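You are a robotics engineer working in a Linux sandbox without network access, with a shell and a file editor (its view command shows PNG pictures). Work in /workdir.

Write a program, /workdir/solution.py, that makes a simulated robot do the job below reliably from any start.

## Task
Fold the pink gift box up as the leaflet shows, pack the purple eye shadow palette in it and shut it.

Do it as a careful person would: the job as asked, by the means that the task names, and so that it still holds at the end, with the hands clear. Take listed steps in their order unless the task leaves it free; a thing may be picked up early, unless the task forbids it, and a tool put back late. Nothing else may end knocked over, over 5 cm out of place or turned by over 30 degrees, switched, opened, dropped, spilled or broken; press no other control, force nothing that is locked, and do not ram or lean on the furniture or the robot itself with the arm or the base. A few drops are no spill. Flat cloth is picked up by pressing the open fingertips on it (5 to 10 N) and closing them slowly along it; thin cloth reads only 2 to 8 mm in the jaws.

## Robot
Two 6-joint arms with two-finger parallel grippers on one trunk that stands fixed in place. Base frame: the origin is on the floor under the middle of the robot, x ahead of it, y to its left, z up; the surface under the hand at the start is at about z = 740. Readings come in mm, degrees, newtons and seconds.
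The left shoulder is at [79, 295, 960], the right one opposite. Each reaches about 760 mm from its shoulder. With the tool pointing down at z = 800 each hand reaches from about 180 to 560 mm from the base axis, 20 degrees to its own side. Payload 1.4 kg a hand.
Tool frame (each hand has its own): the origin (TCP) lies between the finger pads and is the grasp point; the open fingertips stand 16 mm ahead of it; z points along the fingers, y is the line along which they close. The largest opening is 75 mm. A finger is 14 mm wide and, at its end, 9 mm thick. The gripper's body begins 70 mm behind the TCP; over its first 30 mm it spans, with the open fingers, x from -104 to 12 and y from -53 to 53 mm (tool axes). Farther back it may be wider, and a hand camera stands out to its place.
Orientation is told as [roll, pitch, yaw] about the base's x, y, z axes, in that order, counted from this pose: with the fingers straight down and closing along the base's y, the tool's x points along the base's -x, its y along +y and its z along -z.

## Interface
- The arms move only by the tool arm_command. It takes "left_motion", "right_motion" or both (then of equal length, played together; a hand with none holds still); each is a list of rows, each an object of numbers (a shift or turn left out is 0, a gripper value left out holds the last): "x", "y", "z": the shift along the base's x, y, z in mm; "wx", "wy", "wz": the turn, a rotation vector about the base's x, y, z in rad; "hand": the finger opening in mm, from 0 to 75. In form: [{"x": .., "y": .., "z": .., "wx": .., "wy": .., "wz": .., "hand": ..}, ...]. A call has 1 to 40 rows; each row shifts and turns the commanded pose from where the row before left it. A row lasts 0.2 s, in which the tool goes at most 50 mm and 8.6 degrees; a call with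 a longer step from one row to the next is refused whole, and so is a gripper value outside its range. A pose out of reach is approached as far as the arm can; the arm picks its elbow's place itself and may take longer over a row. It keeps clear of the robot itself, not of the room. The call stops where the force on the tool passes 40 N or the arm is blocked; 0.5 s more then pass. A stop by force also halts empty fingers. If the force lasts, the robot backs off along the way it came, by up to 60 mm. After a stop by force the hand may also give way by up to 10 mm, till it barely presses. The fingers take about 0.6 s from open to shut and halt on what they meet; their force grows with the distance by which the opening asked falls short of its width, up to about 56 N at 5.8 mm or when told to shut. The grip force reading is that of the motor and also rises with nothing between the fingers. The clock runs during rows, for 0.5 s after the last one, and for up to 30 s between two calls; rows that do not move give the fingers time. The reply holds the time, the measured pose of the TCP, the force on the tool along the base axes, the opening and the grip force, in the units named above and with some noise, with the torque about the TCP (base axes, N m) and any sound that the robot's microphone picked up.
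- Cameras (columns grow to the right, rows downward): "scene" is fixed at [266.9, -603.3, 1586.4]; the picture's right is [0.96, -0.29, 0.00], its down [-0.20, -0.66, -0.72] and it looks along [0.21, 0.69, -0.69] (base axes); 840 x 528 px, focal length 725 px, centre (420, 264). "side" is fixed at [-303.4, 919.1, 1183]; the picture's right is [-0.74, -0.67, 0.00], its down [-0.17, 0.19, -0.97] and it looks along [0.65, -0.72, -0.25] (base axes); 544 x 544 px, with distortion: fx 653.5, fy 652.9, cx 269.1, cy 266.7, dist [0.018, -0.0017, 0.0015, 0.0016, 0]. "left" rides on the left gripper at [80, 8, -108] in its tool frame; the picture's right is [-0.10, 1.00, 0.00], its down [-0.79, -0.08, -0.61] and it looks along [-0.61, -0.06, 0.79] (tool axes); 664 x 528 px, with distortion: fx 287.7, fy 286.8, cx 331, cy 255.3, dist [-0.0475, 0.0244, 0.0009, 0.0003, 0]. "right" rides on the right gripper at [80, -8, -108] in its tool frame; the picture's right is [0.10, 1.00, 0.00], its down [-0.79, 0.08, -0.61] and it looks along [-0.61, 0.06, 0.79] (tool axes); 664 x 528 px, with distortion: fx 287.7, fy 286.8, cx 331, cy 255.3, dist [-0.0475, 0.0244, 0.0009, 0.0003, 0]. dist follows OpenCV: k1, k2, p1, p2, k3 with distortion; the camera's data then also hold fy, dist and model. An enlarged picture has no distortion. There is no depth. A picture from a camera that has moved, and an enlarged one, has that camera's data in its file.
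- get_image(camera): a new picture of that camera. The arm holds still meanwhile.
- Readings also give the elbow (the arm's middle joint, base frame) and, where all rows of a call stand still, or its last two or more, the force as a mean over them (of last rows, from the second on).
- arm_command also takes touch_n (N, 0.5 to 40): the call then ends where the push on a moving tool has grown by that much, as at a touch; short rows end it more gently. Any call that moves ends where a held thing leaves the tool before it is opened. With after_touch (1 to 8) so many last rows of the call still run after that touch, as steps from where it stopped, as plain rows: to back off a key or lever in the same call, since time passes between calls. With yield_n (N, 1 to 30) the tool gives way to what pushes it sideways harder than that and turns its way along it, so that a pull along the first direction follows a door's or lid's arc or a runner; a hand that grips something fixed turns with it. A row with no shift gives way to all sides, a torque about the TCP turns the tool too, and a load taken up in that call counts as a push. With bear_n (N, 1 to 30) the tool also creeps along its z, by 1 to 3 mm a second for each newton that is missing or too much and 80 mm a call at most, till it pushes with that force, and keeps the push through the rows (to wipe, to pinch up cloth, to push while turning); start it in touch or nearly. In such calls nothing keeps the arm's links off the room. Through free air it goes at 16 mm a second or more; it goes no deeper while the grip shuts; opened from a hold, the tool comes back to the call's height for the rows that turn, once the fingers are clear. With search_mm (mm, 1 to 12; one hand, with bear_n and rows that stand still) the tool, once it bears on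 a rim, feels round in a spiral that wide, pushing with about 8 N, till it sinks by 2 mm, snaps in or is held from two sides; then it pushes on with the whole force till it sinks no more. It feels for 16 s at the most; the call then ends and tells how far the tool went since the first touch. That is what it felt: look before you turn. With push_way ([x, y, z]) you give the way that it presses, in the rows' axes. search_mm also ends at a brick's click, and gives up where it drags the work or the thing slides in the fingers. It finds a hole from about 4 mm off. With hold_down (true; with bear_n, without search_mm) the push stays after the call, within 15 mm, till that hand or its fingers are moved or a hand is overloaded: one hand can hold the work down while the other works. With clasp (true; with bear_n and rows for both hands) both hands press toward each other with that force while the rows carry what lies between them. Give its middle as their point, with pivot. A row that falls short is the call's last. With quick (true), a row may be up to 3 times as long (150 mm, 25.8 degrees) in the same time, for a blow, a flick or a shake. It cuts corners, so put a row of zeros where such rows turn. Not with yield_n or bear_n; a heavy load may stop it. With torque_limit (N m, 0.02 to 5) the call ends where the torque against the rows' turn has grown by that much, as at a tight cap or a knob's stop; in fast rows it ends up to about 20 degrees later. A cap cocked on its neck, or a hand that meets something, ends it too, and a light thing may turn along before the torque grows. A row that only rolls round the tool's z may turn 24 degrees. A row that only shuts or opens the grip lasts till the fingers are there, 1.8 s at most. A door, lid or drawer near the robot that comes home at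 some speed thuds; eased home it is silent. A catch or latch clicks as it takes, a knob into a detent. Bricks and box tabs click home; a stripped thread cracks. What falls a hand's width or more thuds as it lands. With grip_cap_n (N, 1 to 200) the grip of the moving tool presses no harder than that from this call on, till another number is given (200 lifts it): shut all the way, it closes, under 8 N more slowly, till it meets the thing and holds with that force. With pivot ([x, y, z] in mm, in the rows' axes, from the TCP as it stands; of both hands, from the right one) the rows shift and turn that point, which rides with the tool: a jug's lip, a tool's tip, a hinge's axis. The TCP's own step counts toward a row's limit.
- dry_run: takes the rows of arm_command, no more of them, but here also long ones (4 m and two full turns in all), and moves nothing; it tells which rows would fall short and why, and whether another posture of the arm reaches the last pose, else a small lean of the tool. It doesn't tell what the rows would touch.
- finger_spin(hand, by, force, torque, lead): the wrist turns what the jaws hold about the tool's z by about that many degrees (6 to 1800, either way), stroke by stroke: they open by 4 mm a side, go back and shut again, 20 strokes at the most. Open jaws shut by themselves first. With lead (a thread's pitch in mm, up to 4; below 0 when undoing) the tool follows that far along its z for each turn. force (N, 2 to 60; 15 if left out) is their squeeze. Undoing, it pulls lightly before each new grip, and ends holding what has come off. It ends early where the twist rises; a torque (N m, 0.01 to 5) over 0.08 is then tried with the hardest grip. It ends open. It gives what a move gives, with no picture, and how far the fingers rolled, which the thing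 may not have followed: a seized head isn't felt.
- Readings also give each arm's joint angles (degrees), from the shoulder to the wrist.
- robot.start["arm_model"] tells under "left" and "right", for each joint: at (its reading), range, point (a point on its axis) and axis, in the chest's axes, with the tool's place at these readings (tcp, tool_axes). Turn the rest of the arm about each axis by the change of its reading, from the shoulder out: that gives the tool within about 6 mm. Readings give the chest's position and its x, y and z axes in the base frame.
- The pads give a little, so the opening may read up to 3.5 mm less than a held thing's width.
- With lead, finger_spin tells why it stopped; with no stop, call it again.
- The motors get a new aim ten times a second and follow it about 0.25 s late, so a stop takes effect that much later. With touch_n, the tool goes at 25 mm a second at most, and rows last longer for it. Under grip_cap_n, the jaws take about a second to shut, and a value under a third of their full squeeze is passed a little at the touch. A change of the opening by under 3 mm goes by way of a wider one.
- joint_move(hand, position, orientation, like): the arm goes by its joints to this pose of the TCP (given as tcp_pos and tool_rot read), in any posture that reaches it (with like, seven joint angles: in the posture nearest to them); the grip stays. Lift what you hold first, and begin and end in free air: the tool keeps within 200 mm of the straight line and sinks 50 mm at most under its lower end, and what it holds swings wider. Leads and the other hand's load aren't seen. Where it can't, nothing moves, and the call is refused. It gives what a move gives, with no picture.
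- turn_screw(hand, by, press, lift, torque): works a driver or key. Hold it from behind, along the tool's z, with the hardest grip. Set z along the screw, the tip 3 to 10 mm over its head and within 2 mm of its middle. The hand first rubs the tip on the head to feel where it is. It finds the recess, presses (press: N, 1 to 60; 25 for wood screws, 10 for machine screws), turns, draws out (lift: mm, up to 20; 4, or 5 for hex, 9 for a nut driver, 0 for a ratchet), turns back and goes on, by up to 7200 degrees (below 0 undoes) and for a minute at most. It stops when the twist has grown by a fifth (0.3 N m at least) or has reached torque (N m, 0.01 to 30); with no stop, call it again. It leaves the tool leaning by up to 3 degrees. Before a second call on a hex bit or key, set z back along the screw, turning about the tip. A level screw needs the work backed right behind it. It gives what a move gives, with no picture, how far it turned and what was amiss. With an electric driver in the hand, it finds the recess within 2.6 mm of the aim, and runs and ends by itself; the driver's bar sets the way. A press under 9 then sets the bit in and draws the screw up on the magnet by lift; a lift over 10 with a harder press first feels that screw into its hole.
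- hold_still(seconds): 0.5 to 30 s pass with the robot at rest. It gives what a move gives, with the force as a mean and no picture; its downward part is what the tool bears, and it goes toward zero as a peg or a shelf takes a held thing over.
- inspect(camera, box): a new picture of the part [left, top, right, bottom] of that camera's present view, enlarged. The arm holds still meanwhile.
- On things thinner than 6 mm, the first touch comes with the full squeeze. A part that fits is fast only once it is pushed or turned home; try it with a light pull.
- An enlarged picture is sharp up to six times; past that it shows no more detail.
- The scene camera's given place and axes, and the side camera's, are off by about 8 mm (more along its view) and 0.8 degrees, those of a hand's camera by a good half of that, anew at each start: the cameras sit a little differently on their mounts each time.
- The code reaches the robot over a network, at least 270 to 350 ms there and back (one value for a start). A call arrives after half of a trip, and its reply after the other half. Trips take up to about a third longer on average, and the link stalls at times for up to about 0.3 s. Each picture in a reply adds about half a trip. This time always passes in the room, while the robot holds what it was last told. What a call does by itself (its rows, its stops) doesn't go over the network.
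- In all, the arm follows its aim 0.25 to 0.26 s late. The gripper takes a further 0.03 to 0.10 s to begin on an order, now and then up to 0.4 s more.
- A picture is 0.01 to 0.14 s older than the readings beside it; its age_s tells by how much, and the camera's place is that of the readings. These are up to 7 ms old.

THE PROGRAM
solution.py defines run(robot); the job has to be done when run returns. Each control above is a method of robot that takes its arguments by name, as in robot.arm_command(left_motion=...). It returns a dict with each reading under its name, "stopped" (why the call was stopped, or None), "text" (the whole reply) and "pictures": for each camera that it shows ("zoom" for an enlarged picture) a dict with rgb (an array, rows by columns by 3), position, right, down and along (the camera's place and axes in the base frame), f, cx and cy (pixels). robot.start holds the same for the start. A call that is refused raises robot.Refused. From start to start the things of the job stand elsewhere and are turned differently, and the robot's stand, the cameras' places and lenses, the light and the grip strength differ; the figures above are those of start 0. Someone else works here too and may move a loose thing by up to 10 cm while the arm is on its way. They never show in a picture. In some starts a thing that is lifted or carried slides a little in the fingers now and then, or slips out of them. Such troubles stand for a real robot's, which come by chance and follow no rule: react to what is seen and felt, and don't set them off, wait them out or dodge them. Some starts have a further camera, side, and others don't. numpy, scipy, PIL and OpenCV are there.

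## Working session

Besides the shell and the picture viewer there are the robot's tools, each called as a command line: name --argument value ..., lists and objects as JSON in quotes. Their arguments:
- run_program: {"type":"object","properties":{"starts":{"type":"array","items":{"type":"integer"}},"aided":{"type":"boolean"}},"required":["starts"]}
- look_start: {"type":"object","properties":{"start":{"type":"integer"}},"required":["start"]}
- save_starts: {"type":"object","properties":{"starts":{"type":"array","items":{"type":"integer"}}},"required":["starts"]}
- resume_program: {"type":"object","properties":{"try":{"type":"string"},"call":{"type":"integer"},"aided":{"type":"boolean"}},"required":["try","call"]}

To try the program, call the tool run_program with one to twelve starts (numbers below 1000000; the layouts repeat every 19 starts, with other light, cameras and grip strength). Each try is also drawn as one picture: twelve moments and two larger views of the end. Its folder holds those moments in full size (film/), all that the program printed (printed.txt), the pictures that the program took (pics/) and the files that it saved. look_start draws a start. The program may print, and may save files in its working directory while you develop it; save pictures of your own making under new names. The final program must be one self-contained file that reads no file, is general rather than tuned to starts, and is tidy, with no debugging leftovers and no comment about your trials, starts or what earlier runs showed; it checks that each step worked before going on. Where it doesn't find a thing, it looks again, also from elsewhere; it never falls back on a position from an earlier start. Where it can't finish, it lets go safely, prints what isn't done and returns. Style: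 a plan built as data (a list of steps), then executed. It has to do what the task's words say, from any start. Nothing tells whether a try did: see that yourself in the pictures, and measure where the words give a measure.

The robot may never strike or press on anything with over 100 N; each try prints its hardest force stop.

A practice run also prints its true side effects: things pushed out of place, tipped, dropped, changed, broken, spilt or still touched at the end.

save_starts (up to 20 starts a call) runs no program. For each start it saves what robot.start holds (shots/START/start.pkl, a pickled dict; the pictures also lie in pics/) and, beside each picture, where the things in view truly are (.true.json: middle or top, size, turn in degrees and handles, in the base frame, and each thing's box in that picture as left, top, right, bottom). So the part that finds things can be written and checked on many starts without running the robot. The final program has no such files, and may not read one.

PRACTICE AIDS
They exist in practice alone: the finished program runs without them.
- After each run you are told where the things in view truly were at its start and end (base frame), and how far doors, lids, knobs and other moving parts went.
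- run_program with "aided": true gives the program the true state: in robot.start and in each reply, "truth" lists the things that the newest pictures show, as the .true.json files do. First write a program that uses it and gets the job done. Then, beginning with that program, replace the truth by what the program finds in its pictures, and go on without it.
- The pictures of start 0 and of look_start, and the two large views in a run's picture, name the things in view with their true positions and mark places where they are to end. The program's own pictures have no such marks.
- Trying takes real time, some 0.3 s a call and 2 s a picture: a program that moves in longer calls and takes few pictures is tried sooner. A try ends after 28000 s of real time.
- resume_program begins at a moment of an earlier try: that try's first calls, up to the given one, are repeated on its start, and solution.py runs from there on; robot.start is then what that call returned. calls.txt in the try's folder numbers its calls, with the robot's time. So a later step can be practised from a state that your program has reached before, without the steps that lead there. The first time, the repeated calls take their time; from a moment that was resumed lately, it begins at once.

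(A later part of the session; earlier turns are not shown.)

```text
truly, at the start (base frame, mm): pink gift box middle [420.0, 82.0, 741.0], turned -128.0 degrees; purple eye shadow palette middle [325.0, -142.0, 749.0], turned 160.0 degrees; pink gift box inside top [421.0, 81.0, 743.0], turned -128.0 degrees; pink gift box right side middle [360.0, 5.0, 741.0], turned to -0.0 degrees (shut 90.0, open 0.0); pink gift box right back ear middle [421.0, -43.0, 741.0], turned to 0.0 degrees (shut 90.0, open 0.0); pink gift box right front ear middle [296.0, 54.0, 741.0], turned to -0.0 degrees (shut 90.0, open 0.0); pink gift box inner wall middle [319.0, 160.0, 741.0], turned to 0.0 degrees (shut 90.0, open 0.0); pink gift box wall top middle [338.0, 145.0, 741.0], turned to -0.0 degrees (shut 90.0, open 0.0); pink gift box right lid wing middle [488.0, -81.0, 741.0], turned to 0.0 degrees (shut 90.0, open 0.0); pink gift box front wall middle [358.0, 130.0, 741.0], turned to -0.0 degrees (shut 90.0, open 0.0); pink gift box left front ear middle [416.0, 209.0, 741.0], turned to -0.0 degrees (shut 90.0, open 0.0); pink gift box back wall middle [482.0, 34.0, 741.0], turned to -0.0 degrees (shut 90.0, open 0.0); pink gift box left side middle [480.0, 160.0, 741.0], turned to -0.0 degrees (shut 90.0, open 0.0); pink gift box lid middle [539.0, -10.0, 741.0], turned to -0.0 degrees (shut 90.0, open 0.0); folded lilac t-shirt middle [419.0, -384.0, 769.0], turned -89.0 degrees; folded lilac t-shirt middle [436.0, -379.0, 749.0], turned -91.0 degrees
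truly, at the end (base frame, mm): pink gift box middle [377.0, 37.0, 741.0], turned 0.0 degrees; purple eye shadow palette middle [377.0, 38.0, 752.0], turned 180.0 degrees; pink gift box inside top [377.0, 38.0, 743.0], turned 0.0 degrees; folded lilac t-shirt middle [419.0, -384.0, 769.0], turned -89.0 degrees; folded lilac t-shirt middle [436.0, -379.0, 749.0], turned -91.0 degrees; pink gift box back wall middle [377.0, 94.0, 763.0], turned to 87.1 degrees (shut 90.0, open 0.0); pink gift box left back ear middle [324.0, 90.0, 763.0], turned to 89.4 degrees (shut 90.0, open 0.0); pink gift box right back ear middle [429.0, 90.0, 763.0], turned to 89.3 degrees (shut 90.0, open 0.0); pink gift box wall top middle [376.0, -17.0, 785.0], turned to 88.9 degrees (shut 90.0, open 0.0); pink gift box lid middle [377.0, 44.0, 783.0], turned to 93.9 degrees (shut 90.0, open 0.0); pink gift box left front ear middle [327.0, -17.0, 763.0], turned to 89.5 degrees (shut 90.0, open 0.0); pink gift box front wall middle [376.0, -20.0, 763.0], turned to 89.3 degrees (shut 90.0, open 0.0); pink gift box inner wall middle [376.0, -13.0, 763.0], turned to 90.1 degrees (shut 90.0, open 0.0); pink gift box lid flap middle [376.0, -9.0, 765.0], turned to 85.6 degrees (shut 90.0, open 0.0); pink gift box left lid wing middle [305.0, 42.0, 768.0], turned to 92.8 degrees (shut 90.0, open 0.0); lilac t-shirt middle [497.0, 598.0, 788.0]
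truly, parts that move: pink gift box right side turns from 90 (shut) to 0 (open) degrees: -0 at the start, -0 to 136.6 on the way, 89.3 at the end; pink gift box right back ear turns from 90 (shut) to 0 (open) degrees: 0 at the start, -4.7 to 152.9 on the way, 89.3 at the end; pink gift box right front ear turns from 90 (shut) to 0 (open) degrees: -0 at the start, -4.7 to 133.7 on the way, 89.5 at the end; pink gift box inner wall turns from 90 (shut) to 0 (open) degrees: 0 at the start, 0 to 109.9 on the way, 90.1 at the end; pink gift box wall top turns from 90 (shut) to 0 (open) degrees: -0 at the start, -0 to 97 on the way, 88.9 at the end; pink gift box right lid wing turns from 90 (shut) to 0 (open) degrees: 0 at the start, 0 to 162.4 on the way, 96.1 at the end; pink gift box front wall turns from 90 (shut) to 0 (open) degrees: -0 at the start, -3 to 91.3 on the way, 89.3 at the end; pink gift box left front ear turns from 90 (shut) to 0 (open) degrees: -0 at the start, -7.5 to 133.6 on the way, 89.5 at the end
The box is folded, the palette is in it and the lid is shut.

start 74: the program ran to its end; ended at 1528 s after 526 calls; force stops 1, the hardest at 40 N; side effects: none; picture: runs/050_start74/film.png
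truly, at the start (base frame, mm): pink gift box middle [513.0, 175.0, 741.0], turned -70.0 degrees; purple eye shadow palette middle [409.0, -126.0, 749.0], turned -148.0 degrees; pink gift box inside top [515.0, 176.0, 743.0], turned -70.0 degrees; pink gift box left front ear middle [404.0, 241.0, 741.0], turned to -0.0 degrees (shut 90.0, open 0.0); pink gift box inner wall middle [393.0, 132.0, 741.0], turned to 0.0 degrees (shut 90.0, open 0.0); pink gift box left side middle [480.0, 268.0, 741.0], turned to -0.0 degrees (shut 90.0, open 0.0); pink gift box wall top middle [416.0, 141.0, 741.0], turned to -0.0 degrees (shut 90.0, open 0.0); pink gift box front wall middle [439.0, 149.0, 741.0], turned to -0.0 degrees (shut 90.0, open 0.0); pink gift box right front ear middle [470.0, 56.0, 741.0], turned to -0.0 degrees (shut 90.0, open 0.0); pink gift box left back ear middle [553.0, 294.0, 741.0], turned to 0.0 degrees (shut 90.0, open 0.0); pink gift box right side middle [546.0, 83.0, 741.0], turned to -0.0 degrees (shut 90.0, open 0.0); pink gift box back wall middle [587.0, 202.0, 741.0], turned to -0.0 degrees (shut 90.0, open 0.0); pink gift box left lid wing middle [628.0, 310.0, 741.0], turned to 0.0 degrees (shut 90.0, open 0.0); folded lilac t-shirt middle [519.0, -384.0, 769.0], turned -89.0 degrees; folded lilac t-shirt middle [536.0, -379.0, 749.0], turned -91.0 degrees; pink gift box lid middle [655.0, 226.0, 741.0], turned to -0.0 degrees (shut 90.0, open 0.0)
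truly, at the end (base frame, mm): pink gift box middle [382.0, 34.0, 741.0], turned -4.0 degrees; purple eye shadow palette middle [380.0, 37.0, 752.0], turned 174.0 degrees; pink gift box inside top [382.0, 36.0, 743.0], turned -4.0 degrees; folded lilac t-shirt middle [519.0, -384.0, 769.0], turned -89.0 degrees; pink gift box wall top middle [378.0, -19.0, 785.0], turned to 88.6 degrees (shut 90.0, open 0.0); pink gift box left back ear middle [334.0, 92.0, 763.0], turned to 89.3 degrees (shut 90.0, open 0.0); pink gift box back wall middle [387.0, 92.0, 763.0], turned to 87.0 degrees (shut 90.0, open 0.0); folded lilac t-shirt middle [536.0, -379.0, 749.0], turned -91.0 degrees; pink gift box front wall middle [378.0, -22.0, 763.0], turned to 89.3 degrees (shut 90.0, open 0.0); pink gift box left front ear middle [329.0, -15.0, 763.0], turned to 89.5 degrees (shut 90.0, open 0.0); pink gift box lid flap middle [379.0, -11.0, 768.0], turned to 86.9 degrees (shut 90.0, open 0.0); pink gift box inner wall middle [378.0, -15.0, 763.0], turned to 90.5 degrees (shut 90.0, open 0.0); pink gift box right back ear middle [439.0, 84.0, 763.0], turned to 89.3 degrees (shut 90.0, open 0.0); pink gift box right front ear middle [428.0, -23.0, 763.0], turned to 89.5 degrees (shut 90.0, open 0.0); pink gift box lid middle [383.0, 42.0, 785.0], turned to 92.4 degrees (shut 90.0, open 0.0); pink gift box left lid wing middle [311.0, 44.0, 770.0], turned to 91.7 degrees (shut 90.0, open 0.0)
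truly, parts that move: pink gift box left front ear turns from 90 (shut) to 0 (open) degrees: -0 at the start, -4.9 to 132.9 on the way, 89.5 at the end; pink gift box inner wall turns from 90 (shut) to 0 (open) degrees: 0 at the start, -0.3 to 108.5 on the way, 90.5 at the end; pink gift box left side turns from 90 (shut) to 0 (open) degrees: -0 at the start, -0 to 136.7 on the way, 89.2 at the end; pink gift box wall top turns from 90 (shut) to 0 (open) degrees: -0 at the start, -0.2 to 97.5 on the way, 88.6 at the end; pink gift box front wall turns from 90 (shut) to 0 (open) degrees: -0 at the start, -0.3 to 89.9 on the way, 89.3 at the end; pink gift box right front ear turns from 90 (shut) to 0 (open) degrees: -0 at the start, -6.5 to 133.9 on the way, 89.5 at the end; pink gift box left back ear turns from 90 (shut) to 0 (open) degrees: 0 at the start, -4.9 to 154.7 on the way, 89.3 at the end; pink gift box right side turns from 90 (shut) to 0 (open) degrees: -0 at the start, -0 to 137.5 on the way, 89.1 at the end
The box is folded, the palette is in it and the lid is shut.

start 75: the program ran to its end; ended at 1452 s after 491 calls; force stops 1, the hardest at 40 N; side effects: none; picture: runs/050_start75/film.png
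truly, at the start (base frame, mm): pink gift box middle [462.0, 74.0, 741.0], turned 104.0 degrees; purple eye shadow palette middle [426.0, -235.0, 749.0], turned -69.0 degrees; pink gift box inside top [460.0, 73.0, 743.0], turned 104.0 degrees; folded lilac t-shirt middle [369.0, -484.0, 769.0], turned -89.0 degrees; lilac t-shirt middle [448.0, 498.0, 788.0]; folded lilac t-shirt middle [386.0, -479.0, 749.0], turned -91.0 degrees; white washing basket middle [425.0, 490.0, 785.0], turned 180.0 degrees; pink gift box right side middle [438.0, 169.0, 741.0], turned to -0.0 degrees (shut 90.0, open 0.0); pink gift box right back ear middle [363.0, 150.0, 741.0], turned to 0.0 degrees (shut 90.0, open 0.0); pink gift box right front ear middle [516.0, 188.0, 741.0], turned to -0.0 degrees (shut 90.0, open 0.0)
truly, at the end (base frame, mm): pink gift box middle [368.0, 30.0, 741.0], turned -1.0 degrees; purple eye shadow palette middle [367.0, 32.0, 752.0], turned 180.0 degrees; pink gift box inside top [368.0, 32.0, 743.0], turned -1.0 degrees; lilac t-shirt middle [447.0, 498.0, 788.0]; white washing basket middle [425.0, 490.0, 785.0], turned 180.0 degrees; pink gift box wall top middle [367.0, -23.0, 785.0], turned to 90.2 degrees (shut 90.0, open 0.0); folded lilac t-shirt middle [369.0, -484.0, 769.0], turned -89.0 degrees; pink gift box back wall middle [368.0, 88.0, 763.0], turned to 87.0 degrees (shut 90.0, open 0.0); pink gift box left back ear middle [316.0, 84.0, 763.0], turned to 89.3 degrees (shut 90.0, open 0.0); pink gift box front wall middle [367.0, -27.0, 763.0], turned to 89.3 degrees (shut 90.0, open 0.0); pink gift box left front ear middle [317.0, -23.0, 763.0], turned to 89.5 degrees (shut 90.0, open 0.0); folded lilac t-shirt middle [386.0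, -479.0, 749.0], turned -91.0 degrees; pink gift box lid flap middle [367.0, -15.0, 768.0], turned to 86.7 degrees (shut 90.0, open 0.0); pink gift box inner wall middle [367.0, -19.0, 763.0], turned to 88.9 degrees (shut 90.0, open 0.0); pink gift box right back ear middle [421.0, 83.0, 763.0], turned to 89.3 degrees (shut 90.0, open 0.0); pink gift box right front ear middle [417.0, -24.0, 763.0], turned to 89.5 degrees (shut 90.0, open 0.0)
truly, parts that move: pink gift box right side turns from 90 (shut) to 0 (open) degrees: -0 at the start, -0 to 136.9 on the way, 89.1 at the end; pink gift box right back ear turns from 90 (shut) to 0 (open) degrees: 0 at the start, -5.1 to 152.9 on the way, 89.3 at the end; pink gift box right front ear turns from 90 (shut) to 0 (open) degrees: -0 at the start, -5.2 to 131.8 on the way, 89.5 at the end; pink gift box left lid wing turns from 90 (shut) to 0 (open) degrees: 0 at the start, 0 to 150.5 on the way, 88.1 at the end; pink gift box left back ear turns from 90 (shut) to 0 (open) degrees: 0 at the start, -2.9 to 155 on the way, 89.3 at the end; pink gift box left side turns from 90 (shut) to 0 (open) degrees: -0 at the start, -0 to 135.6 on the way, 89.1 at the end; pink gift box lid flap turns from 90 (shut) to 0 (open) degrees: 0 at the start, 0 to 139.9 on the way, 86.7 at the end; pink gift box lid turns from 90 (shut) to 0 (open) degrees: -0 at the start, -0.5 to 93.1 on the way, 92.7 at the end
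The box is folded, the palette is in it and the lid is shut.

start 60: the program ran to its end; ended at 1470 s after 511 calls; force stops 3, the hardest at 40 N; side effects: none; picture: runs/050_start60/film.png
truly, at the start (base frame, mm): pink gift box middle [273.0, 123.0, 741.0], turned -31.0 degrees; purple eye shadow palette middle [321.0, -181.0, 749.0], turned 144.0 degrees; pink gift box inside top [273.0, 125.0, 743.0], turned -31.0 degrees; pink gift box right front ear middle [315.0, 4.0, 741.0], turned to -0.0 degrees (shut 90.0, open 0.0); pink gift box inner wall middle [207.0, 14.0, 741.0], turned to 0.0 degrees (shut 90.0, open 0.0); pink gift box wall top middle [219.0, 35.0, 741.0], turned to -0.0 degrees (shut 90.0, open 0.0); pink gift box back wall middle [313.0, 190.0, 741.0], turned to -0.0 degrees (shut 90.0, open 0.0); pink gift box front wall middle [232.0, 56.0, 741.0], turned to -0.0 degrees (shut 90.0, open 0.0); pink gift box lid middle [351.0, 253.0, 741.0], turned to -0.0 degrees (shut 90.0, open 0.0); pink gift box right lid wing middle [427.0, 210.0, 741.0], turned to 0.0 degrees (shut 90.0, open 0.0); pink gift box left lid wing middle [277.0, 300.0, 741.0], turned to 0.0 degrees (shut 90.0, open 0.0); pink gift box right back ear middle [396.0, 139.0, 741.0], turned to 0.0 degrees (shut 90.0, open 0.0); pink gift box left back ear middle [229.0, 240.0, 741.0], turned to 0.0 degrees (shut 90.0, open 0.0); pink gift box lid flap middle [386.0, 311.0, 741.0], turned to 0.0 degrees (shut 90.0, open 0.0); pink gift box right side middle [357.0, 72.0, 741.0], turned to -0.0 degrees (shut 90.0, open 0.0); pink gift box left side middle [189.0, 174.0, 741.0], turned to -0.0 degrees (shut 90.0, open 0.0)
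truly, at the end (base frame, mm): pink gift box middle [372.0, 26.0, 741.0], turned -4.0 degrees; purple eye shadow palette middle [371.0, 26.0, 752.0], turned -3.0 degrees; pink gift box inside top [372.0, 28.0, 743.0], turned -4.0 degrees; folded lilac t-shirt middle [369.0, -434.0, 769.0], turned -89.0 degrees; lilac t-shirt middle [447.0, 548.0, 788.0]; folded lilac t-shirt middle [386.0, -429.0, 749.0], turned -91.0 degrees; white washing basket middle [425.0, 540.0, 785.0], turned -180.0 degrees; pink gift box wall top middle [368.0, -27.0, 785.0], turned to 89.7 degrees (shut 90.0, open 0.0); pink gift box left back ear middle [323.0, 83.0, 763.0], turned to 89.3 degrees (shut 90.0, open 0.0); pink gift box back wall middle [376.0, 84.0, 763.0], turned to 87.2 degrees (shut 90.0, open 0.0); pink gift box front wall middle [368.0, -31.0, 763.0], turned to 89.3 degrees (shut 90.0, open 0.0); pink gift box left front ear middle [318.0, -24.0, 763.0], turned to 89.5 degrees (shut 90.0, open 0.0); pink gift box inner wall middle [368.0, -23.0, 763.0], turned to 89.4 degrees (shut 90.0, open 0.0); pink gift box lid flap middle [368.0, -19.0, 764.0], turned to 84.8 degrees (shut 90.0, open 0.0); pink gift box right back ear middle [428.0, 76.0, 763.0], turned to 89.3 degrees (shut 90.0, open 0.0); pink gift box right front ear middle [417.0, -31.0, 763.0], turned to 89.5 degrees (shut 90.0, open 0.0)
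truly, parts that move: pink gift box right front ear turns from 90 (shut) to 0 (open) degrees: -0 at the start, -1 to 132.3 on the way, 89.5 at the end; pink gift box inner wall turns from 90 (shut) to 0 (open) degrees: 0 at the start, -0.2 to 110.7 on the way, 89.4 at the end; pink gift box wall top turns from 90 (shut) to 0 (open) degrees: -0 at the start, -0.2 to 96.9 on the way, 89.7 at the end; pink gift box back wall turns from 90 (shut) to 0 (open) degrees: -0 at the start, -0.9 to 90.6 on the way, 87.2 at the end; pink gift box front wall turns from 90 (shut) to 0 (open) degrees: -0 at the start, -0.1 to 91.3 on the way, 89.3 at the end; pink gift box lid turns from 90 (shut) to 0 (open) degrees: -0 at the start, -0.2 to 94.9 on the way, 94.7 at the end; pink gift box right lid wing turns from 90 (shut) to 0 (open) degrees: 0 at the start, 0 to 155 on the way, 90.9 at the end; pink gift box left lid wing turns from 90 (shut) to 0 (open) degrees: 0 at the start, 0 to 154.2 on the way, 90.1 at the end
put the palette aside: a move was stopped
The box is folded, the palette is in it and the lid is shut.

start 62: the program ran to its end; ended at 1631 s after 558 calls; force stops 2, the hardest at 40 N; side effects: none; picture: runs/050_start62/film.png
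truly, at the start (base frame, mm): pink gift box middle [384.0, 36.0, 741.0], turned 40.0 degrees; purple eye shadow palette middle [224.0, -192.0, 749.0], turned 172.0 degrees; pink gift box inside top [383.0, 37.0, 743.0], turned 40.0 degrees; pink gift box back wall middle [334.0, 96.0, 741.0], turned to -0.0 degrees (shut 90.0, open 0.0); pink gift box lid middle [288.0, 152.0, 741.0], turned to -0.0 degrees (shut 90.0, open 0.0); pink gift box left back ear middle [259.0, 33.0, 741.0], turned to 0.0 degrees (shut 90.0, open 0.0); pink gift box left front ear middle [360.0, -89.0, 741.0], turned to -0.0 degrees (shut 90.0, open 0.0); pink gift box left side middle [309.0, -27.0, 741.0], turned to -0.0 degrees (shut 90.0, open 0.0); pink gift box left lid wing middle [219.0, 98.0, 741.0], turned to 0.0 degrees (shut 90.0, open 0.0); pink gift box right back ear middle [410.0, 158.0, 741.0], turned to 0.0 degrees (shut 90.0, open 0.0); pink gift box right lid wing middle [353.0, 210.0, 741.0], turned to 0.0 degrees (shut 90.0, open 0.0); pink gift box right side middle [460.0, 99.0, 741.0], turned to -0.0 degrees (shut 90.0, open 0.0); pink gift box front wall middle [434.0, -24.0, 741.0], turned to -0.0 degrees (shut 90.0, open 0.0); pink gift box lid flap middle [244.0, 205.0, 741.0], turned to 0.0 degrees (shut 90.0, open 0.0); pink gift box inner wall middle [466.0, -62.0, 741.0], turned to 0.0 degrees (shut 90.0, open 0.0); pink gift box wall top middle [450.0, -44.0, 741.0], turned to -0.0 degrees (shut 90.0, open 0.0)
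truly, at the end (base frame, mm): pink gift box middle [380.0, 40.0, 741.0], turned -4.0 degrees; purple eye shadow palette middle [380.0, 41.0, 752.0], turned 177.0 degrees; pink gift box inside top [381.0, 42.0, 743.0], turned -4.0 degrees; folded lilac t-shirt middle [369.0, -434.0, 769.0], turned -89.0 degrees; lilac t-shirt middle [448.0, 548.0, 788.0]; white washing basket middle [425.0, 540.0, 785.0], turned 180.0 degrees; folded lilac t-shirt middle [386.0, -429.0, 749.0], turned -91.0 degrees; pink gift box left back ear middle [332.0, 98.0, 763.0], turned to 89.3 degrees (shut 90.0, open 0.0); pink gift box back wall middle [385.0, 98.0, 763.0], turned to 87.1 degrees (shut 90.0, open 0.0); pink gift box wall top middle [376.0, -13.0, 785.0], turned to 89.4 degrees (shut 90.0, open 0.0); pink gift box right back ear middle [437.0, 89.0, 763.0], turned to 89.3 degrees (shut 90.0, open 0.0); pink gift box lid middle [381.0, 47.0, 784.0], turned to 93.9 degrees (shut 90.0, open 0.0); pink gift box front wall middle [376.0, -17.0, 763.0], turned to 89.3 degrees (shut 90.0, open 0.0); pink gift box left front ear middle [327.0, -9.0, 763.0], turned to 89.5 degrees (shut 90.0, open 0.0); pink gift box left lid wing middle [310.0, 51.0, 768.0], turned to 92.5 degrees (shut 90.0, open 0.0); pink gift box inner wall middle [376.0, -9.0, 763.0], turned to 89.7 degrees (shut 90.0, open 0.0)
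truly, parts that move: pink gift box back wall turns from 90 (shut) to 0 (open) degrees: -0 at the start, -0.6 to 90.6 on the way, 87.1 at the end; pink gift box lid turns from 90 (shut) to 0 (open) degrees: -0 at the start, -0.1 to 94 on the way, 93.9 at the end; pink gift box left back ear turns from 90 (shut) to 0 (open) degrees: 0 at the start, -7.2 to 154.4 on the way, 89.3 at the end; pink gift box left front ear turns from 90 (shut) to 0 (open) degrees: -0 at the start, -7.2 to 132.2 on the way, 89.5 at the end; pink gift box left side turns from 90 (shut) to 0 (open) degrees: -0 at the start, -0 to 137.9 on the way, 89.3 at the end; pink gift box left lid wing turns from 90 (shut) to 0 (open) degrees: 0 at the start, 0 to 157.2 on the way, 92.5 at the end; pink gift box right back ear turns from 90 (shut) to 0 (open) degrees: 0 at the start, -9.5 to 152.3 on the way, 89.3 at the end; pink gift box right lid wing turns from 90 (shut) to 0 (open) degrees: 0 at the start, 0 to 160 on the way, 94.3 at the end
raise the front wall: a move was stopped
The box is folded, the palette is in it and the lid is shut.

start 64: the program ran to its end; ended at 1472 s after 511 calls; force stops 2, the hardest at 40 N; side effects: none; picture: runs/050_start64/film.png
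truly, at the start (base frame, mm): pink gift box middle [373.0, 186.0, 741.0], turned -96.0 degrees; purple eye shadow palette middle [352.0, -36.0, 749.0], turned 166.0 degrees; pink gift box inside top [374.0, 186.0, 743.0], turned -96.0 degrees; pink gift box left side middle [383.0, 284.0, 741.0], turned to -0.0 degrees (shut 90.0, open 0.0); pink gift box left front ear middle [303.0, 292.0, 741.0], turned to -0.0 degrees (shut 90.0, open 0.0); pink gift box left back ear middle [460.0, 276.0, 741.0], turned to 0.0 degrees (shut 90.0, open 0.0); pink gift box front wall middle [295.0, 194.0, 741.0], turned to -0.0 degrees (shut 90.0, open 0.0); pink gift box wall top middle [270.0, 197.0, 741.0], turned to -0.0 degrees (shut 90.0, open 0.0); pink gift box back wall middle [450.0, 178.0, 741.0], turned to -0.0 degrees (shut 90.0, open 0.0); pink gift box inner wall middle [246.0, 199.0, 741.0], turned to 0.0 degrees (shut 90.0, open 0.0); pink gift box left lid wing middle [535.0, 257.0, 741.0], turned to 0.0 degrees (shut 90.0, open 0.0); pink gift box right side middle [362.0, 88.0, 741.0], turned to -0.0 degrees (shut 90.0, open 0.0); pink gift box right front ear middle [283.0, 97.0, 741.0], turned to -0.0 degrees (shut 90.0, open 0.0); pink gift box lid middle [523.0, 171.0, 741.0], turned to -0.0 degrees (shut 90.0, open 0.0); pink gift box right back ear middle [440.0, 81.0, 741.0], turned to 0.0 degrees (shut 90.0, open 0.0); pink gift box right lid wing middle [516.0, 83.0, 741.0], turned to 0.0 degrees (shut 90.0, open 0.0)
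truly, at the end (base frame, mm): pink gift box middle [375.0, 18.0, 741.0], turned -6.0 degrees; purple eye shadow palette middle [375.0, 18.0, 752.0], turned 175.0 degrees; pink gift box inside top [376.0, 20.0, 743.0], turned -6.0 degrees; folded lilac t-shirt middle [369.0, -284.0, 769.0], turned -89.0 degrees; folded lilac t-shirt middle [386.0, -279.0, 749.0], turned -91.0 degrees; pink gift box wall top middle [370.0, -35.0, 785.0], turned to 90.1 degrees (shut 90.0, open 0.0); pink gift box left back ear middle [329.0, 76.0, 763.0], turned to 89.3 degrees (shut 90.0, open 0.0); pink gift box back wall middle [381.0, 75.0, 763.0], turned to 87.0 degrees (shut 90.0, open 0.0); pink gift box front wall middle [370.0, -39.0, 763.0], turned to 89.3 degrees (shut 90.0, open 0.0); pink gift box left front ear middle [321.0, -30.0, 763.0], turned to 89.5 degrees (shut 90.0, open 0.0); pink gift box lid flap middle [371.0, -27.0, 767.0], turned to 86.5 degrees (shut 90.0, open 0.0); pink gift box inner wall middle [370.0, -32.0, 763.0], turned to 89.0 degrees (shut 90.0, open 0.0); pink gift box right back ear middle [433.0, 66.0, 763.0], turned to 89.3 degrees (shut 90.0, open 0.0); pink gift box right front ear middle [419.0, -40.0, 763.0], turned to 89.5 degrees (shut 90.0, open 0.0); pink gift box lid middle [376.0, 25.0, 785.0], turned to 92.9 degrees (shut 90.0, open 0.0); pink gift box left lid wing middle [305.0, 30.0, 769.0], turned to 91.4 degrees (shut 90.0, open 0.0)
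truly, parts that move: pink gift box left side turns from 90 (shut) to 0 (open) degrees: -0 at the start, -0 to 137.8 on the way, 89.4 at the end; pink gift box left front ear turns from 90 (shut) to 0 (open) degrees: -0 at the start, -7 to 133.1 on the way, 89.5 at the end; pink gift box left back ear turns from 90 (shut) to 0 (open) degrees: 0 at the start, -7 to 155.1 on the way, 89.3 at the end; pink gift box front wall turns from 90 (shut) to 0 (open) degrees: -0 at the start, -0.5 to 89.9 on the way, 89.3 at the end; pink gift box wall top turns from 90 (shut) to 0 (open) degrees: -0 at the start, -0.2 to 97 on the way, 90.1 at the end; pink gift box back wall turns from 90 (shut) to 0 (open) degrees: -0 at the start, -1.1 to 90.6 on the way, 87 at the end; pink gift box inner wall turns from 90 (shut) to 0 (open) degrees: 0 at the start, 0 to 107 on the way, 89 at the end; pink gift box left lid wing turns from 90 (shut) to 0 (open) degrees: 0 at the start, 0 to 163.9 on the way, 91.4 at the end
The box is folded, the palette is in it and the lid is shut.

start 72: the program ran to its end; ended at 1450 s after 506 calls; force stops 2, the hardest at 40 N; side effects: none; picture: runs/050_start72/film.png
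truly, at the start (base frame, mm): pink gift box middle [429.0, 185.0, 741.0], turned 82.0 degrees; purple eye shadow palette middle [258.0, -57.0, 749.0], turned 150.0 degrees; pink gift box inside top [428.0, 186.0, 743.0], turned 82.0 degrees; pink gift box right back ear middle [366.0, 293.0, 741.0], turned to 0.0 degrees (shut 90.0, open 0.0); pink gift box right lid wing middle [289.0, 294.0, 741.0], turned to 0.0 degrees (shut 90.0, open 0.0); pink gift box left back ear middle [339.0, 99.0, 741.0], turned to 0.0 degrees (shut 90.0, open 0.0); pink gift box back wall middle [352.0, 196.0, 741.0], turned to -0.0 degrees (shut 90.0, open 0.0); pink gift box lid middle [279.0, 207.0, 741.0], turned to -0.0 degrees (shut 90.0, open 0.0); pink gift box left lid wing middle [265.0, 120.0, 741.0], turned to 0.0 degrees (shut 90.0, open 0.0); pink gift box right side middle [443.0, 283.0, 741.0], turned to -0.0 degrees (shut 90.0, open 0.0); pink gift box lid flap middle [212.0, 216.0, 741.0], turned to 0.0 degrees (shut 90.0, open 0.0); pink gift box left side middle [415.0, 88.0, 741.0], turned to -0.0 degrees (shut 90.0, open 0.0); pink gift box right front ear middle [523.0, 271.0, 741.0], turned to -0.0 degrees (shut 90.0, open 0.0); pink gift box front wall middle [507.0, 174.0, 741.0], turned to -0.0 degrees (shut 90.0, open 0.0); pink gift box left front ear middle [495.0, 77.0, 741.0], turned to -0.0 degrees (shut 90.0, open 0.0); pink gift box wall top middle [531.0, 171.0, 741.0], turned to -0.0 degrees (shut 90.0, open 0.0)
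truly, at the end (base frame, mm): pink gift box middle [379.0, 16.0, 741.0], turned -5.0 degrees; purple eye shadow palette middle [374.0, 9.0, 752.0], turned 176.0 degrees; pink gift box inside top [379.0, 18.0, 743.0], turned -5.0 degrees; folded lilac t-shirt middle [369.0, -334.0, 769.0], turned -89.0 degrees; folded lilac t-shirt middle [386.0, -329.0, 749.0], turned -91.0 degrees; pink gift box wall top middle [375.0, -37.0, 785.0], turned to 90.1 degrees (shut 90.0, open 0.0); pink gift box front wall middle [374.0, -40.0, 763.0], turned to 89.3 degrees (shut 90.0, open 0.0); pink gift box left front ear middle [325.0, -33.0, 763.0], turned to 89.5 degrees (shut 90.0, open 0.0); pink gift box left back ear middle [331.0, 74.0, 763.0], turned to 89.3 degrees (shut 90.0, open 0.0); pink gift box inner wall middle [375.0, -33.0, 763.0], turned to 89.0 degrees (shut 90.0, open 0.0); pink gift box back wall middle [384.0, 74.0, 763.0], turned to 87.1 degrees (shut 90.0, open 0.0); pink gift box lid flap middle [375.0, -29.0, 766.0], turned to 85.7 degrees (shut 90.0, open 0.0); pink gift box right front ear middle [424.0, -41.0, 763.0], turned to 89.5 degrees (shut 90.0, open 0.0); pink gift box right back ear middle [436.0, 65.0, 763.0], turned to 89.3 degrees (shut 90.0, open 0.0); pink gift box lid middle [380.0, 24.0, 784.0], turned to 93.7 degrees (shut 90.0, open 0.0); pink gift box left lid wing middle [307.0, 27.0, 768.0], turned to 88.1 degrees (shut 90.0, open 0.0)
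truly, parts that move: pink gift box right back ear turns from 90 (shut) to 0 (open) degrees: 0 at the start, -8.4 to 152 on the way, 89.3 at the end; pink gift box right lid wing turns from 90 (shut) to 0 (open) degrees: 0 at the start, 0 to 160.2 on the way, 93.3 at the end; pink gift box left back ear turns from 90 (shut) to 0 (open) degrees: 0 at the start, -6.1 to 154.6 on the way, 89.3 at the end; pink gift box back wall turns from 90 (shut) to 0 (open) degrees: -0 at the start, -0.8 to 90.6 on the way, 87.1 at the end; pink gift box lid turns from 90 (shut) to 0 (open) degrees: -0 at the start, -0.2 to 93.8 on the way, 93.7 at the end; pink gift box left lid wing turns from 90 (shut) to 0 (open) degrees: 0 at the start, 0 to 151.1 on the way, 88.1 at the end; pink gift box right side turns from 90 (shut) to 0 (open) degrees: -0 at the start, -0 to 138.4 on the way, 89.3 at the end; pink gift box lid flap turns from 90 (shut) to 0 (open) degrees: 0 at the start, 0 to 128.3 on the way, 85.7 at the end
The box is folded, the palette is in it and the lid is shut.
```

```bash
cd /workdir; grep -n "step\|TROUBLE\|move" runs/050_start65/say.txt | cut -c1-110 | awk 'NR>18' | head -40; awk '/step raise the front/{f=1} f' runs/050_start65/say.txt | cut -c1-200 | head -90
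```

```text
64:247 step turn the left back ear in
68:258 step turn the right back ear in
72:270 step lift the inner wall
76:280 step lift the inner wall
78:284 TROUBLE the fingers missed the edge
80:289 move [370. 108. -13.]
82:298 step raise the front wall
85:310 move [376.  50.  -5.]
87:319 step crease the top of the front wall
91:332 step roll the front wall over the ears and click it home
104:357 step roll the front wall over the ears and click it home
127:385 step roll the front wall over the ears and click it home
129:393 TROUBLE a move was stopped
131:401 step roll the front wall over the ears and click it home
133:409 TROUBLE a move was stopped
135:417 move [376.  50.  -5.]
137:427 step roll the front wall over the ears and click it home
150:450 step roll the front wall over the ears and click it home
163:472 move [376.  50.  -5.]
165:482 step roll the front wall over the ears and click it home
167:487 TROUBLE a move was stopped
169:495 step roll the front wall over the ears and click it home
171:500 TROUBLE a move was stopped
173:508 move [376.  50.  -5.]
175:520 step roll the front wall over the ears and click it home
201:546 move [376.  50.  -5.]
203:557 step roll the front wall over the ears and click it home
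229:585 step roll the front wall over the ears and click it home
255:610 step roll the front wall over the ears and click it home
269:635 step roll the front wall over the ears and click it home
295:661 step roll the front wall over the ears and click it home
298 step raise the front wall
   303 up [-33.   2.  96.] tilt -54 F [-3.  0. -2.] w 54.0 g 0 inner=49.3 fL=87.8 fR=87.7 top=8.0 front=83.7
   FIT 310 t=850 q 0.99 [369. 109. -12.] err [0.9 3.4 0.8] front 44/47, top 34/4, inner 9/35
310 move [376.  50.  -5.]
   FIT 319 t=873 q 0.99 [376.  50.  -4.] err [1.  2.7 0.4] top 34/4, inner 7/35
319 step crease the top of the front wall
   325 pinch [26. -7. 33.] tilt -7 F [ 0. -0. -4.] w 6.4 g 14 inner=24.4 top=9.1 front=54.8
   326 bent 118 [47. -9. 13.] tilt 30 F [  3.  -1. -19.] w 3.5 g 51 inner=41.6 top=70.4 front=17.1
   FIT 332 t=910 q 0.99 [379.  54.  -4.] err [1.1 2.5 0.6] front 30/29, top 53/42, inner 12/26
332 step roll the front wall over the ears and click it home
   339 curl [-7. -1. 40.] tilt -52 F [-7.  1. -2.] w 40.0 g 2 inner=39.0 fL=93.5 fR=93.8 sL=77.8 sR=77.7 top=43.9 front=83.9
   340 curl [-15.  -1.  42.] tilt -17 F [ -1.  -0. -14.] w 33.4 g 1 inner=55.5 fL=102.7 fR=102.7 sL=82.1 sR=82.1 top=41.8 front=91.9
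   343 curl [-7. -2.  3.] tilt 1 F [ 0. -0. -5.] w 30.5 g 5 inner=72.9 fL=92.2 fR=92.2 sL=87.8 sR=87.8 top=75.9 front=90.0
   344 clinch [-7. -1.  3.] tilt 0 F [0. 0. 0.] w 20.0 g 2 inner=98.5 top=66.7 front=88.7
   345 clinch [-5.  0.  6.] tilt -0 F [0. 0. 0.] w 12.4 g 2 inner=106.0 top=69.2 front=89.5
   346 clinch [-3.  0.  5.] tilt 0 F [0. 0. 0.] w 9.0 g 7 inner=110.1 top=69.9 front=90.0
   347 clinch [-3.  0.  4.] tilt 0 F [0. 0. 1.] w 8.5 g 32 inner=110.1 top=70.0 front=90.0
   348 clinch [-3.  1.  7.] tilt 0 F [-0.  0. -0.] w 9.2 g 7 inner=110.3 top=69.8 front=90.0
   349 clinch [-2.  1.  6.] tilt 0 F [-0.  0.  0.] w 8.5 g 32 inner=110.4 top=69.7 front=90.0
   350 clinch [-2.  1.  6.] tilt 0 F [-0.  0.  0.] w 9.3 g 6 inner=110.8 top=69.2 front=90.0
   351 clinch [-5.  1.  9.] tilt 0 F [-0. -0. -1.] w 13.2 g 2 inner=107.1 top=67.0 front=89.5
   FIT 357 t=975 q 0.99 [385.  49.  -4.] err [1.7 3.5 0.1] front 50/52, top 56/43, inner 57/65
357 step roll the front wall over the ears and click it home
   364 curl [-7. -3. 38.] tilt -51 F [-4.  0.  0.] w 39.8 g 2 inner=62.1 fL=90.8 fR=90.8 sL=80.3 sR=80.3 top=38.9 front=87.3
   365 curl [-15.  -3.  35.] tilt -21 F [-5.  0. -4.] w 34.3 g 2 inner=74.1 fL=94.5 fR=94.5 sL=81.5 sR=81.5 top=35.3 front=91.1
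   NOTE 368 ['right hand out of reach, approached as far as the arm can: row 7 (row 7: the arm would meet the other arm; short by 4.0 mm and 1.0']
   368 curl [-22.   2.  26.] tilt -8 F [0. 0. 0.] w 25.2 g 2 inner=90.3 fL=89.2 fR=89.2 sL=85.0 sR=84.9 top=50.3 front=87.6
   NOTE 369 ['right hand out of reach, approached as far as the arm can: row 1 (row 1: the arm would meet the other arm; short by 14.0 mm and 3.']
   369 harder [-20.   2.  25.] tilt -7 F [0. 0. 0.] w 32.7 g 0 inner=82.8 fL=89.1 fR=89.1 sL=85.2 sR=85.3 top=52.1 front=86.4
   NOTE 370 ['right hand out of reach, approached as far as the arm can: row 1 (row 1: the arm would meet the other arm; short by 7.0 mm and 1.0']
   370 harder [-17.   2.  18.] tilt -6 F [0. 0. 0.] w 29.9 g 2 inner=89.2 fL=89.2 fR=89.2 sL=85.7 sR=85.7 top=55.0 front=87.5
   NOTE 371 ['right hand out of reach, approached as far as the arm can: row 1 (row 1: the arm would meet the other arm; short by 5.0 mm and 2.0']
   371 clinch [-15.   0.  13.] tilt -5 F [0. 0. 0.] w 20.6 g 3 inner=103.2 top=56.8 front=88.7
   NOTE 372 ['right hand out of reach, approached as far as the arm can: row 1 (row 1: the arm would meet the other arm; short by 4.0 mm and 2.0']
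   372 clinch [-14.   1.  13.] tilt -5 F [0. 0. 0.] w 16.6 g 2 inner=106.2 top=60.8 front=89.0
   NOTE 373 ['right hand out of reach, approached as far as the arm can: row 2 (row 2: the arm would meet the other arm; short by 3.0 mm and 1.0']
   373 clinch [-12.   0.  13.] tilt -4 F [0. 0. 0.] w 9.0 g 5 inner=113.2 top=66.4 front=90.1
   NOTE 374 ['right hand out of reach, approached as far as the arm can: row 1 (row 1: the arm would meet the other arm; short by 4.0 mm and 1.0']
   374 clinch [-12.   0.  13.] tilt -4 F [0. 0. 0.] w 8.4 g 32 inner=113.4 top=66.4 front=90.2
   NOTE 375 ['right hand out of reach, approached as far as the arm can: row 1 (row 1: the arm would meet the other arm; short by 5.0 mm and 1.0']
   375 clinch [-12.   0.  13.] tilt -4 F [0. 0. 0.] w 9.1 g 6 inner=112.9 top=66.9 front=90.1
   376 clinch [-12.  -1.  13.] tilt -4 F [ 2. -0.  2.] w 8.5 g 23 inner=113.0 top=66.9 front=90.1
   377 clinch [-12.  -0.  13.] tilt -4 F [ 2. -0.  1.] w 9.4 g 3 inner=112.2 top=67.2 front=90.1
   378 clinch [-12.  -1.  12.] tilt -4 F [ 2. -0.  2.] w 12.3 g 2 inner=109.4 top=65.2 front=89.7
   FIT 384 t=1037 q 0.99 [385.  48.  -4.] err [1.8 2.6 0.2] front 50/52, top 56/43, inner 58/67
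385 step roll the front wall over the ears and click it home
   392 curl [-8. -2. 38.] tilt -51 F [-5.  0. -0.] w 40.4 g 2 inner=63.3 fL=91.0 fR=91.0 sL=80.4 sR=80.4 top=38.5 front=87.6
393 TROUBLE a move was stopped
   FIT 401 t=1079 q 0.99 [385.  60.  -4.] err [2.3 2.7 0.2] front 50/52, top 56/40, inner 55/66
401 step roll the front wall over the ears and click it home
   408 curl [-8. -1. 39.] tilt -52 F [-5. -0. -1.] w 40.1 g 1 inner=63.2 fL=89.5 fR=89.5 sL=80.3 sR=80.3 top=38.8 front=86.3
409 TROUBLE a move was stopped
   FIT 417 t=1118 q 0.99 [385.  69.  -3.] err [0.8 2.7 0.7] front 51/52, top 56/40, inner 55/67
417 move [376.  50.  -5.]
   FIT 427 t=1141 q 0.99 [379.  48.  -4.] err [1.2 1.6 0.5] top 56/43, inner 58/67
427 step roll the front wall over the ears and click it home
   432 curl [-8. -1. 40.] tilt -51 F [-5.  0. -1.] w 39.7 g 1 inner=63.2 fL=89.4 fR=89.4 sL=80.3 sR=80.3 top=39.1 front=86.2
   433 curl [-15.  -1.  34.] tilt -21 F [-5.  0. -5.] w 34.3 g 2 inner=75.3 fL=94.4 fR=94.4 sL=81.6 sR=81.6 top=35.6 front=91.1
   436 curl [-6.  0.  3.] tilt 1 F [-0. -0. -5.] w 30.4 g 1 inner=93.6 fL=89.3 fR=89.3 sL=86.1 sR=86.1 top=56.1 front=87.9
   437 clinch [-6. -0.  4.] tilt 1 F [0. 0. 0.] w 23.6 g 2 inner=102.4 top=57.5 front=88.6
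   438 clinch [-4.  1.  4.] tilt 0 F [-0.  0.  1.] w 13.3 g 2 inner=110.1 top=63.7 front=89.6
   439 clinch [-3. -0.  4.] tilt 0 F [0. 0. 1.] w 9.2 g 3 inner=114.0 top=65.6 front=90.2
   440 clinch [-2. -1.  4.] tilt 0 F [0. 0. 1.] w 8.4 g 30 inner=114.1 top=65.8 front=90.2
   441 clinch [-2. -0.  4.] tilt 0 F [-0.  0.  1.] w 9.1 g 7 inner=113.4 top=66.5 front=90.2
   442 clinch [-2. -0.  4.] tilt 0 F [-0.  0.  1.] w 8.4 g 32 inner=113.3 top=66.6 front=90.2
   443 clinch [-2. -0.  4.] tilt 0 F [-0.  0.  1.] w 9.0 g 7 inner=113.0 top=66.9 front=90.1
   444 clinch [-5. -0.  7.] tilt 0 F [-0. -0.  0.] w 13.3 g 2 inner=108.8 top=65.0 front=89.6
   FIT 450 t=1201 q 0.99 [380.  40.  -4.] err [1.3 3.  0.4] front 50/52, top 56/42, inner 59/68
450 step roll the front wall over the ears and click it home
   454 curl [-8. -0. 40.] tilt -51 F [-5. -0. -0.] w 40.2 g 2 inner=63.8 fL=90.9 fR=90.9 sL=80.5 sR=80.5 top=38.7 front=87.5
   455 curl [-14.  -1.  34.] tilt -21 F [-5. -0. -4.] w 34.7 g 2 inner=76.0 fL=94.3 fR=94.3 sL=81.6 sR=81.6 top=35.0 front=91.0
   458 curl [-7.  1.  6.] tilt 1 F [ 0. -1. -4.] w 30.1 g 2 inner=100.0 fL=89.3 fR=89.3 sL=85.5 sR=85.5 top=48.6 front=88.3
   459 clinch [-5. -2.  6.] tilt 1 F [0. 0. 0.] w 20.7 g 2 inner=107.0 top=56.5 front=89.0
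   460 clinch [-4. -1.  5.] tilt 0 F [0. 0. 1.] w 12.2 g 0 inner=112.6 top=62.9 front=89.9
   461 clinch [-2. -2.  4.] tilt 0 F [0. 0. 2.] w 9.2 g 6 inner=115.1 top=64.6 front=90.3
   462 clinch [-2. -2.  4.] tilt 0 F [0. 0. 2.] w 8.4 g 28 inner=114.3 top=65.6 front=90.2
   463 clinch [-2. -2.  4.] tilt 0 F [0. 0. 2.] w 9.0 g 8 inner=113.7 top=66.1 front=90.2
   464 clinch [-2. -2.  4.] tilt 0 F [0. 0. 2.] w 8.4 g 33 inner=113.3 top=66.6 front=90.2
   465 clinch [-2. -2.  4.] tilt 0 F [0. 0. 2.] w 9.0 g 9 inner=112.9 top=66.9 front=90.1
   466 clinch [-6.  1.  8.] tilt -0 F [-0. -0. -0.] w 13.1 g 2 inner=108.8 top=65.1 front=89.6
   FIT 472 t=1259 q 0.99 [379.  32.  -3.] err [1.6 2.5 0.1] front 50/52, top 56/42, inner 59/68
472 move [376.  50.  -5.]
   FIT 482 t=1283 q 0.99 [383.  52.  -4.] err [1.9 2.3 0.3] top 56/42, inner 58/68
482 step roll the front wall over the ears and click it home
   486 curl [-8. -1. 38.] tilt -51 F [-4. -0.  0.] w 40.5 g 2 inner=64.1 fL=89.8 fR=89.8 sL=80.5 sR=80.5 top=39.0 front=86.7
487 TROUBLE a move was stopped
   FIT 495 t=1319 q 0.99 [383.  63.  -3.] err [1.9 3.3 0.6] front 50/52, top 56/40, inner 56/68
495 step roll the front wall over the ears and click it home
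   499 curl [-7. -1. 38.] tilt -51 F [-5.  0. -1.] w 40.0 g 1 inner=63.7 fL=89.0 fR=89.0 sL=80.2 sR=80.2 top=38.5 front=86.0
500 TROUBLE a move was stopped
```

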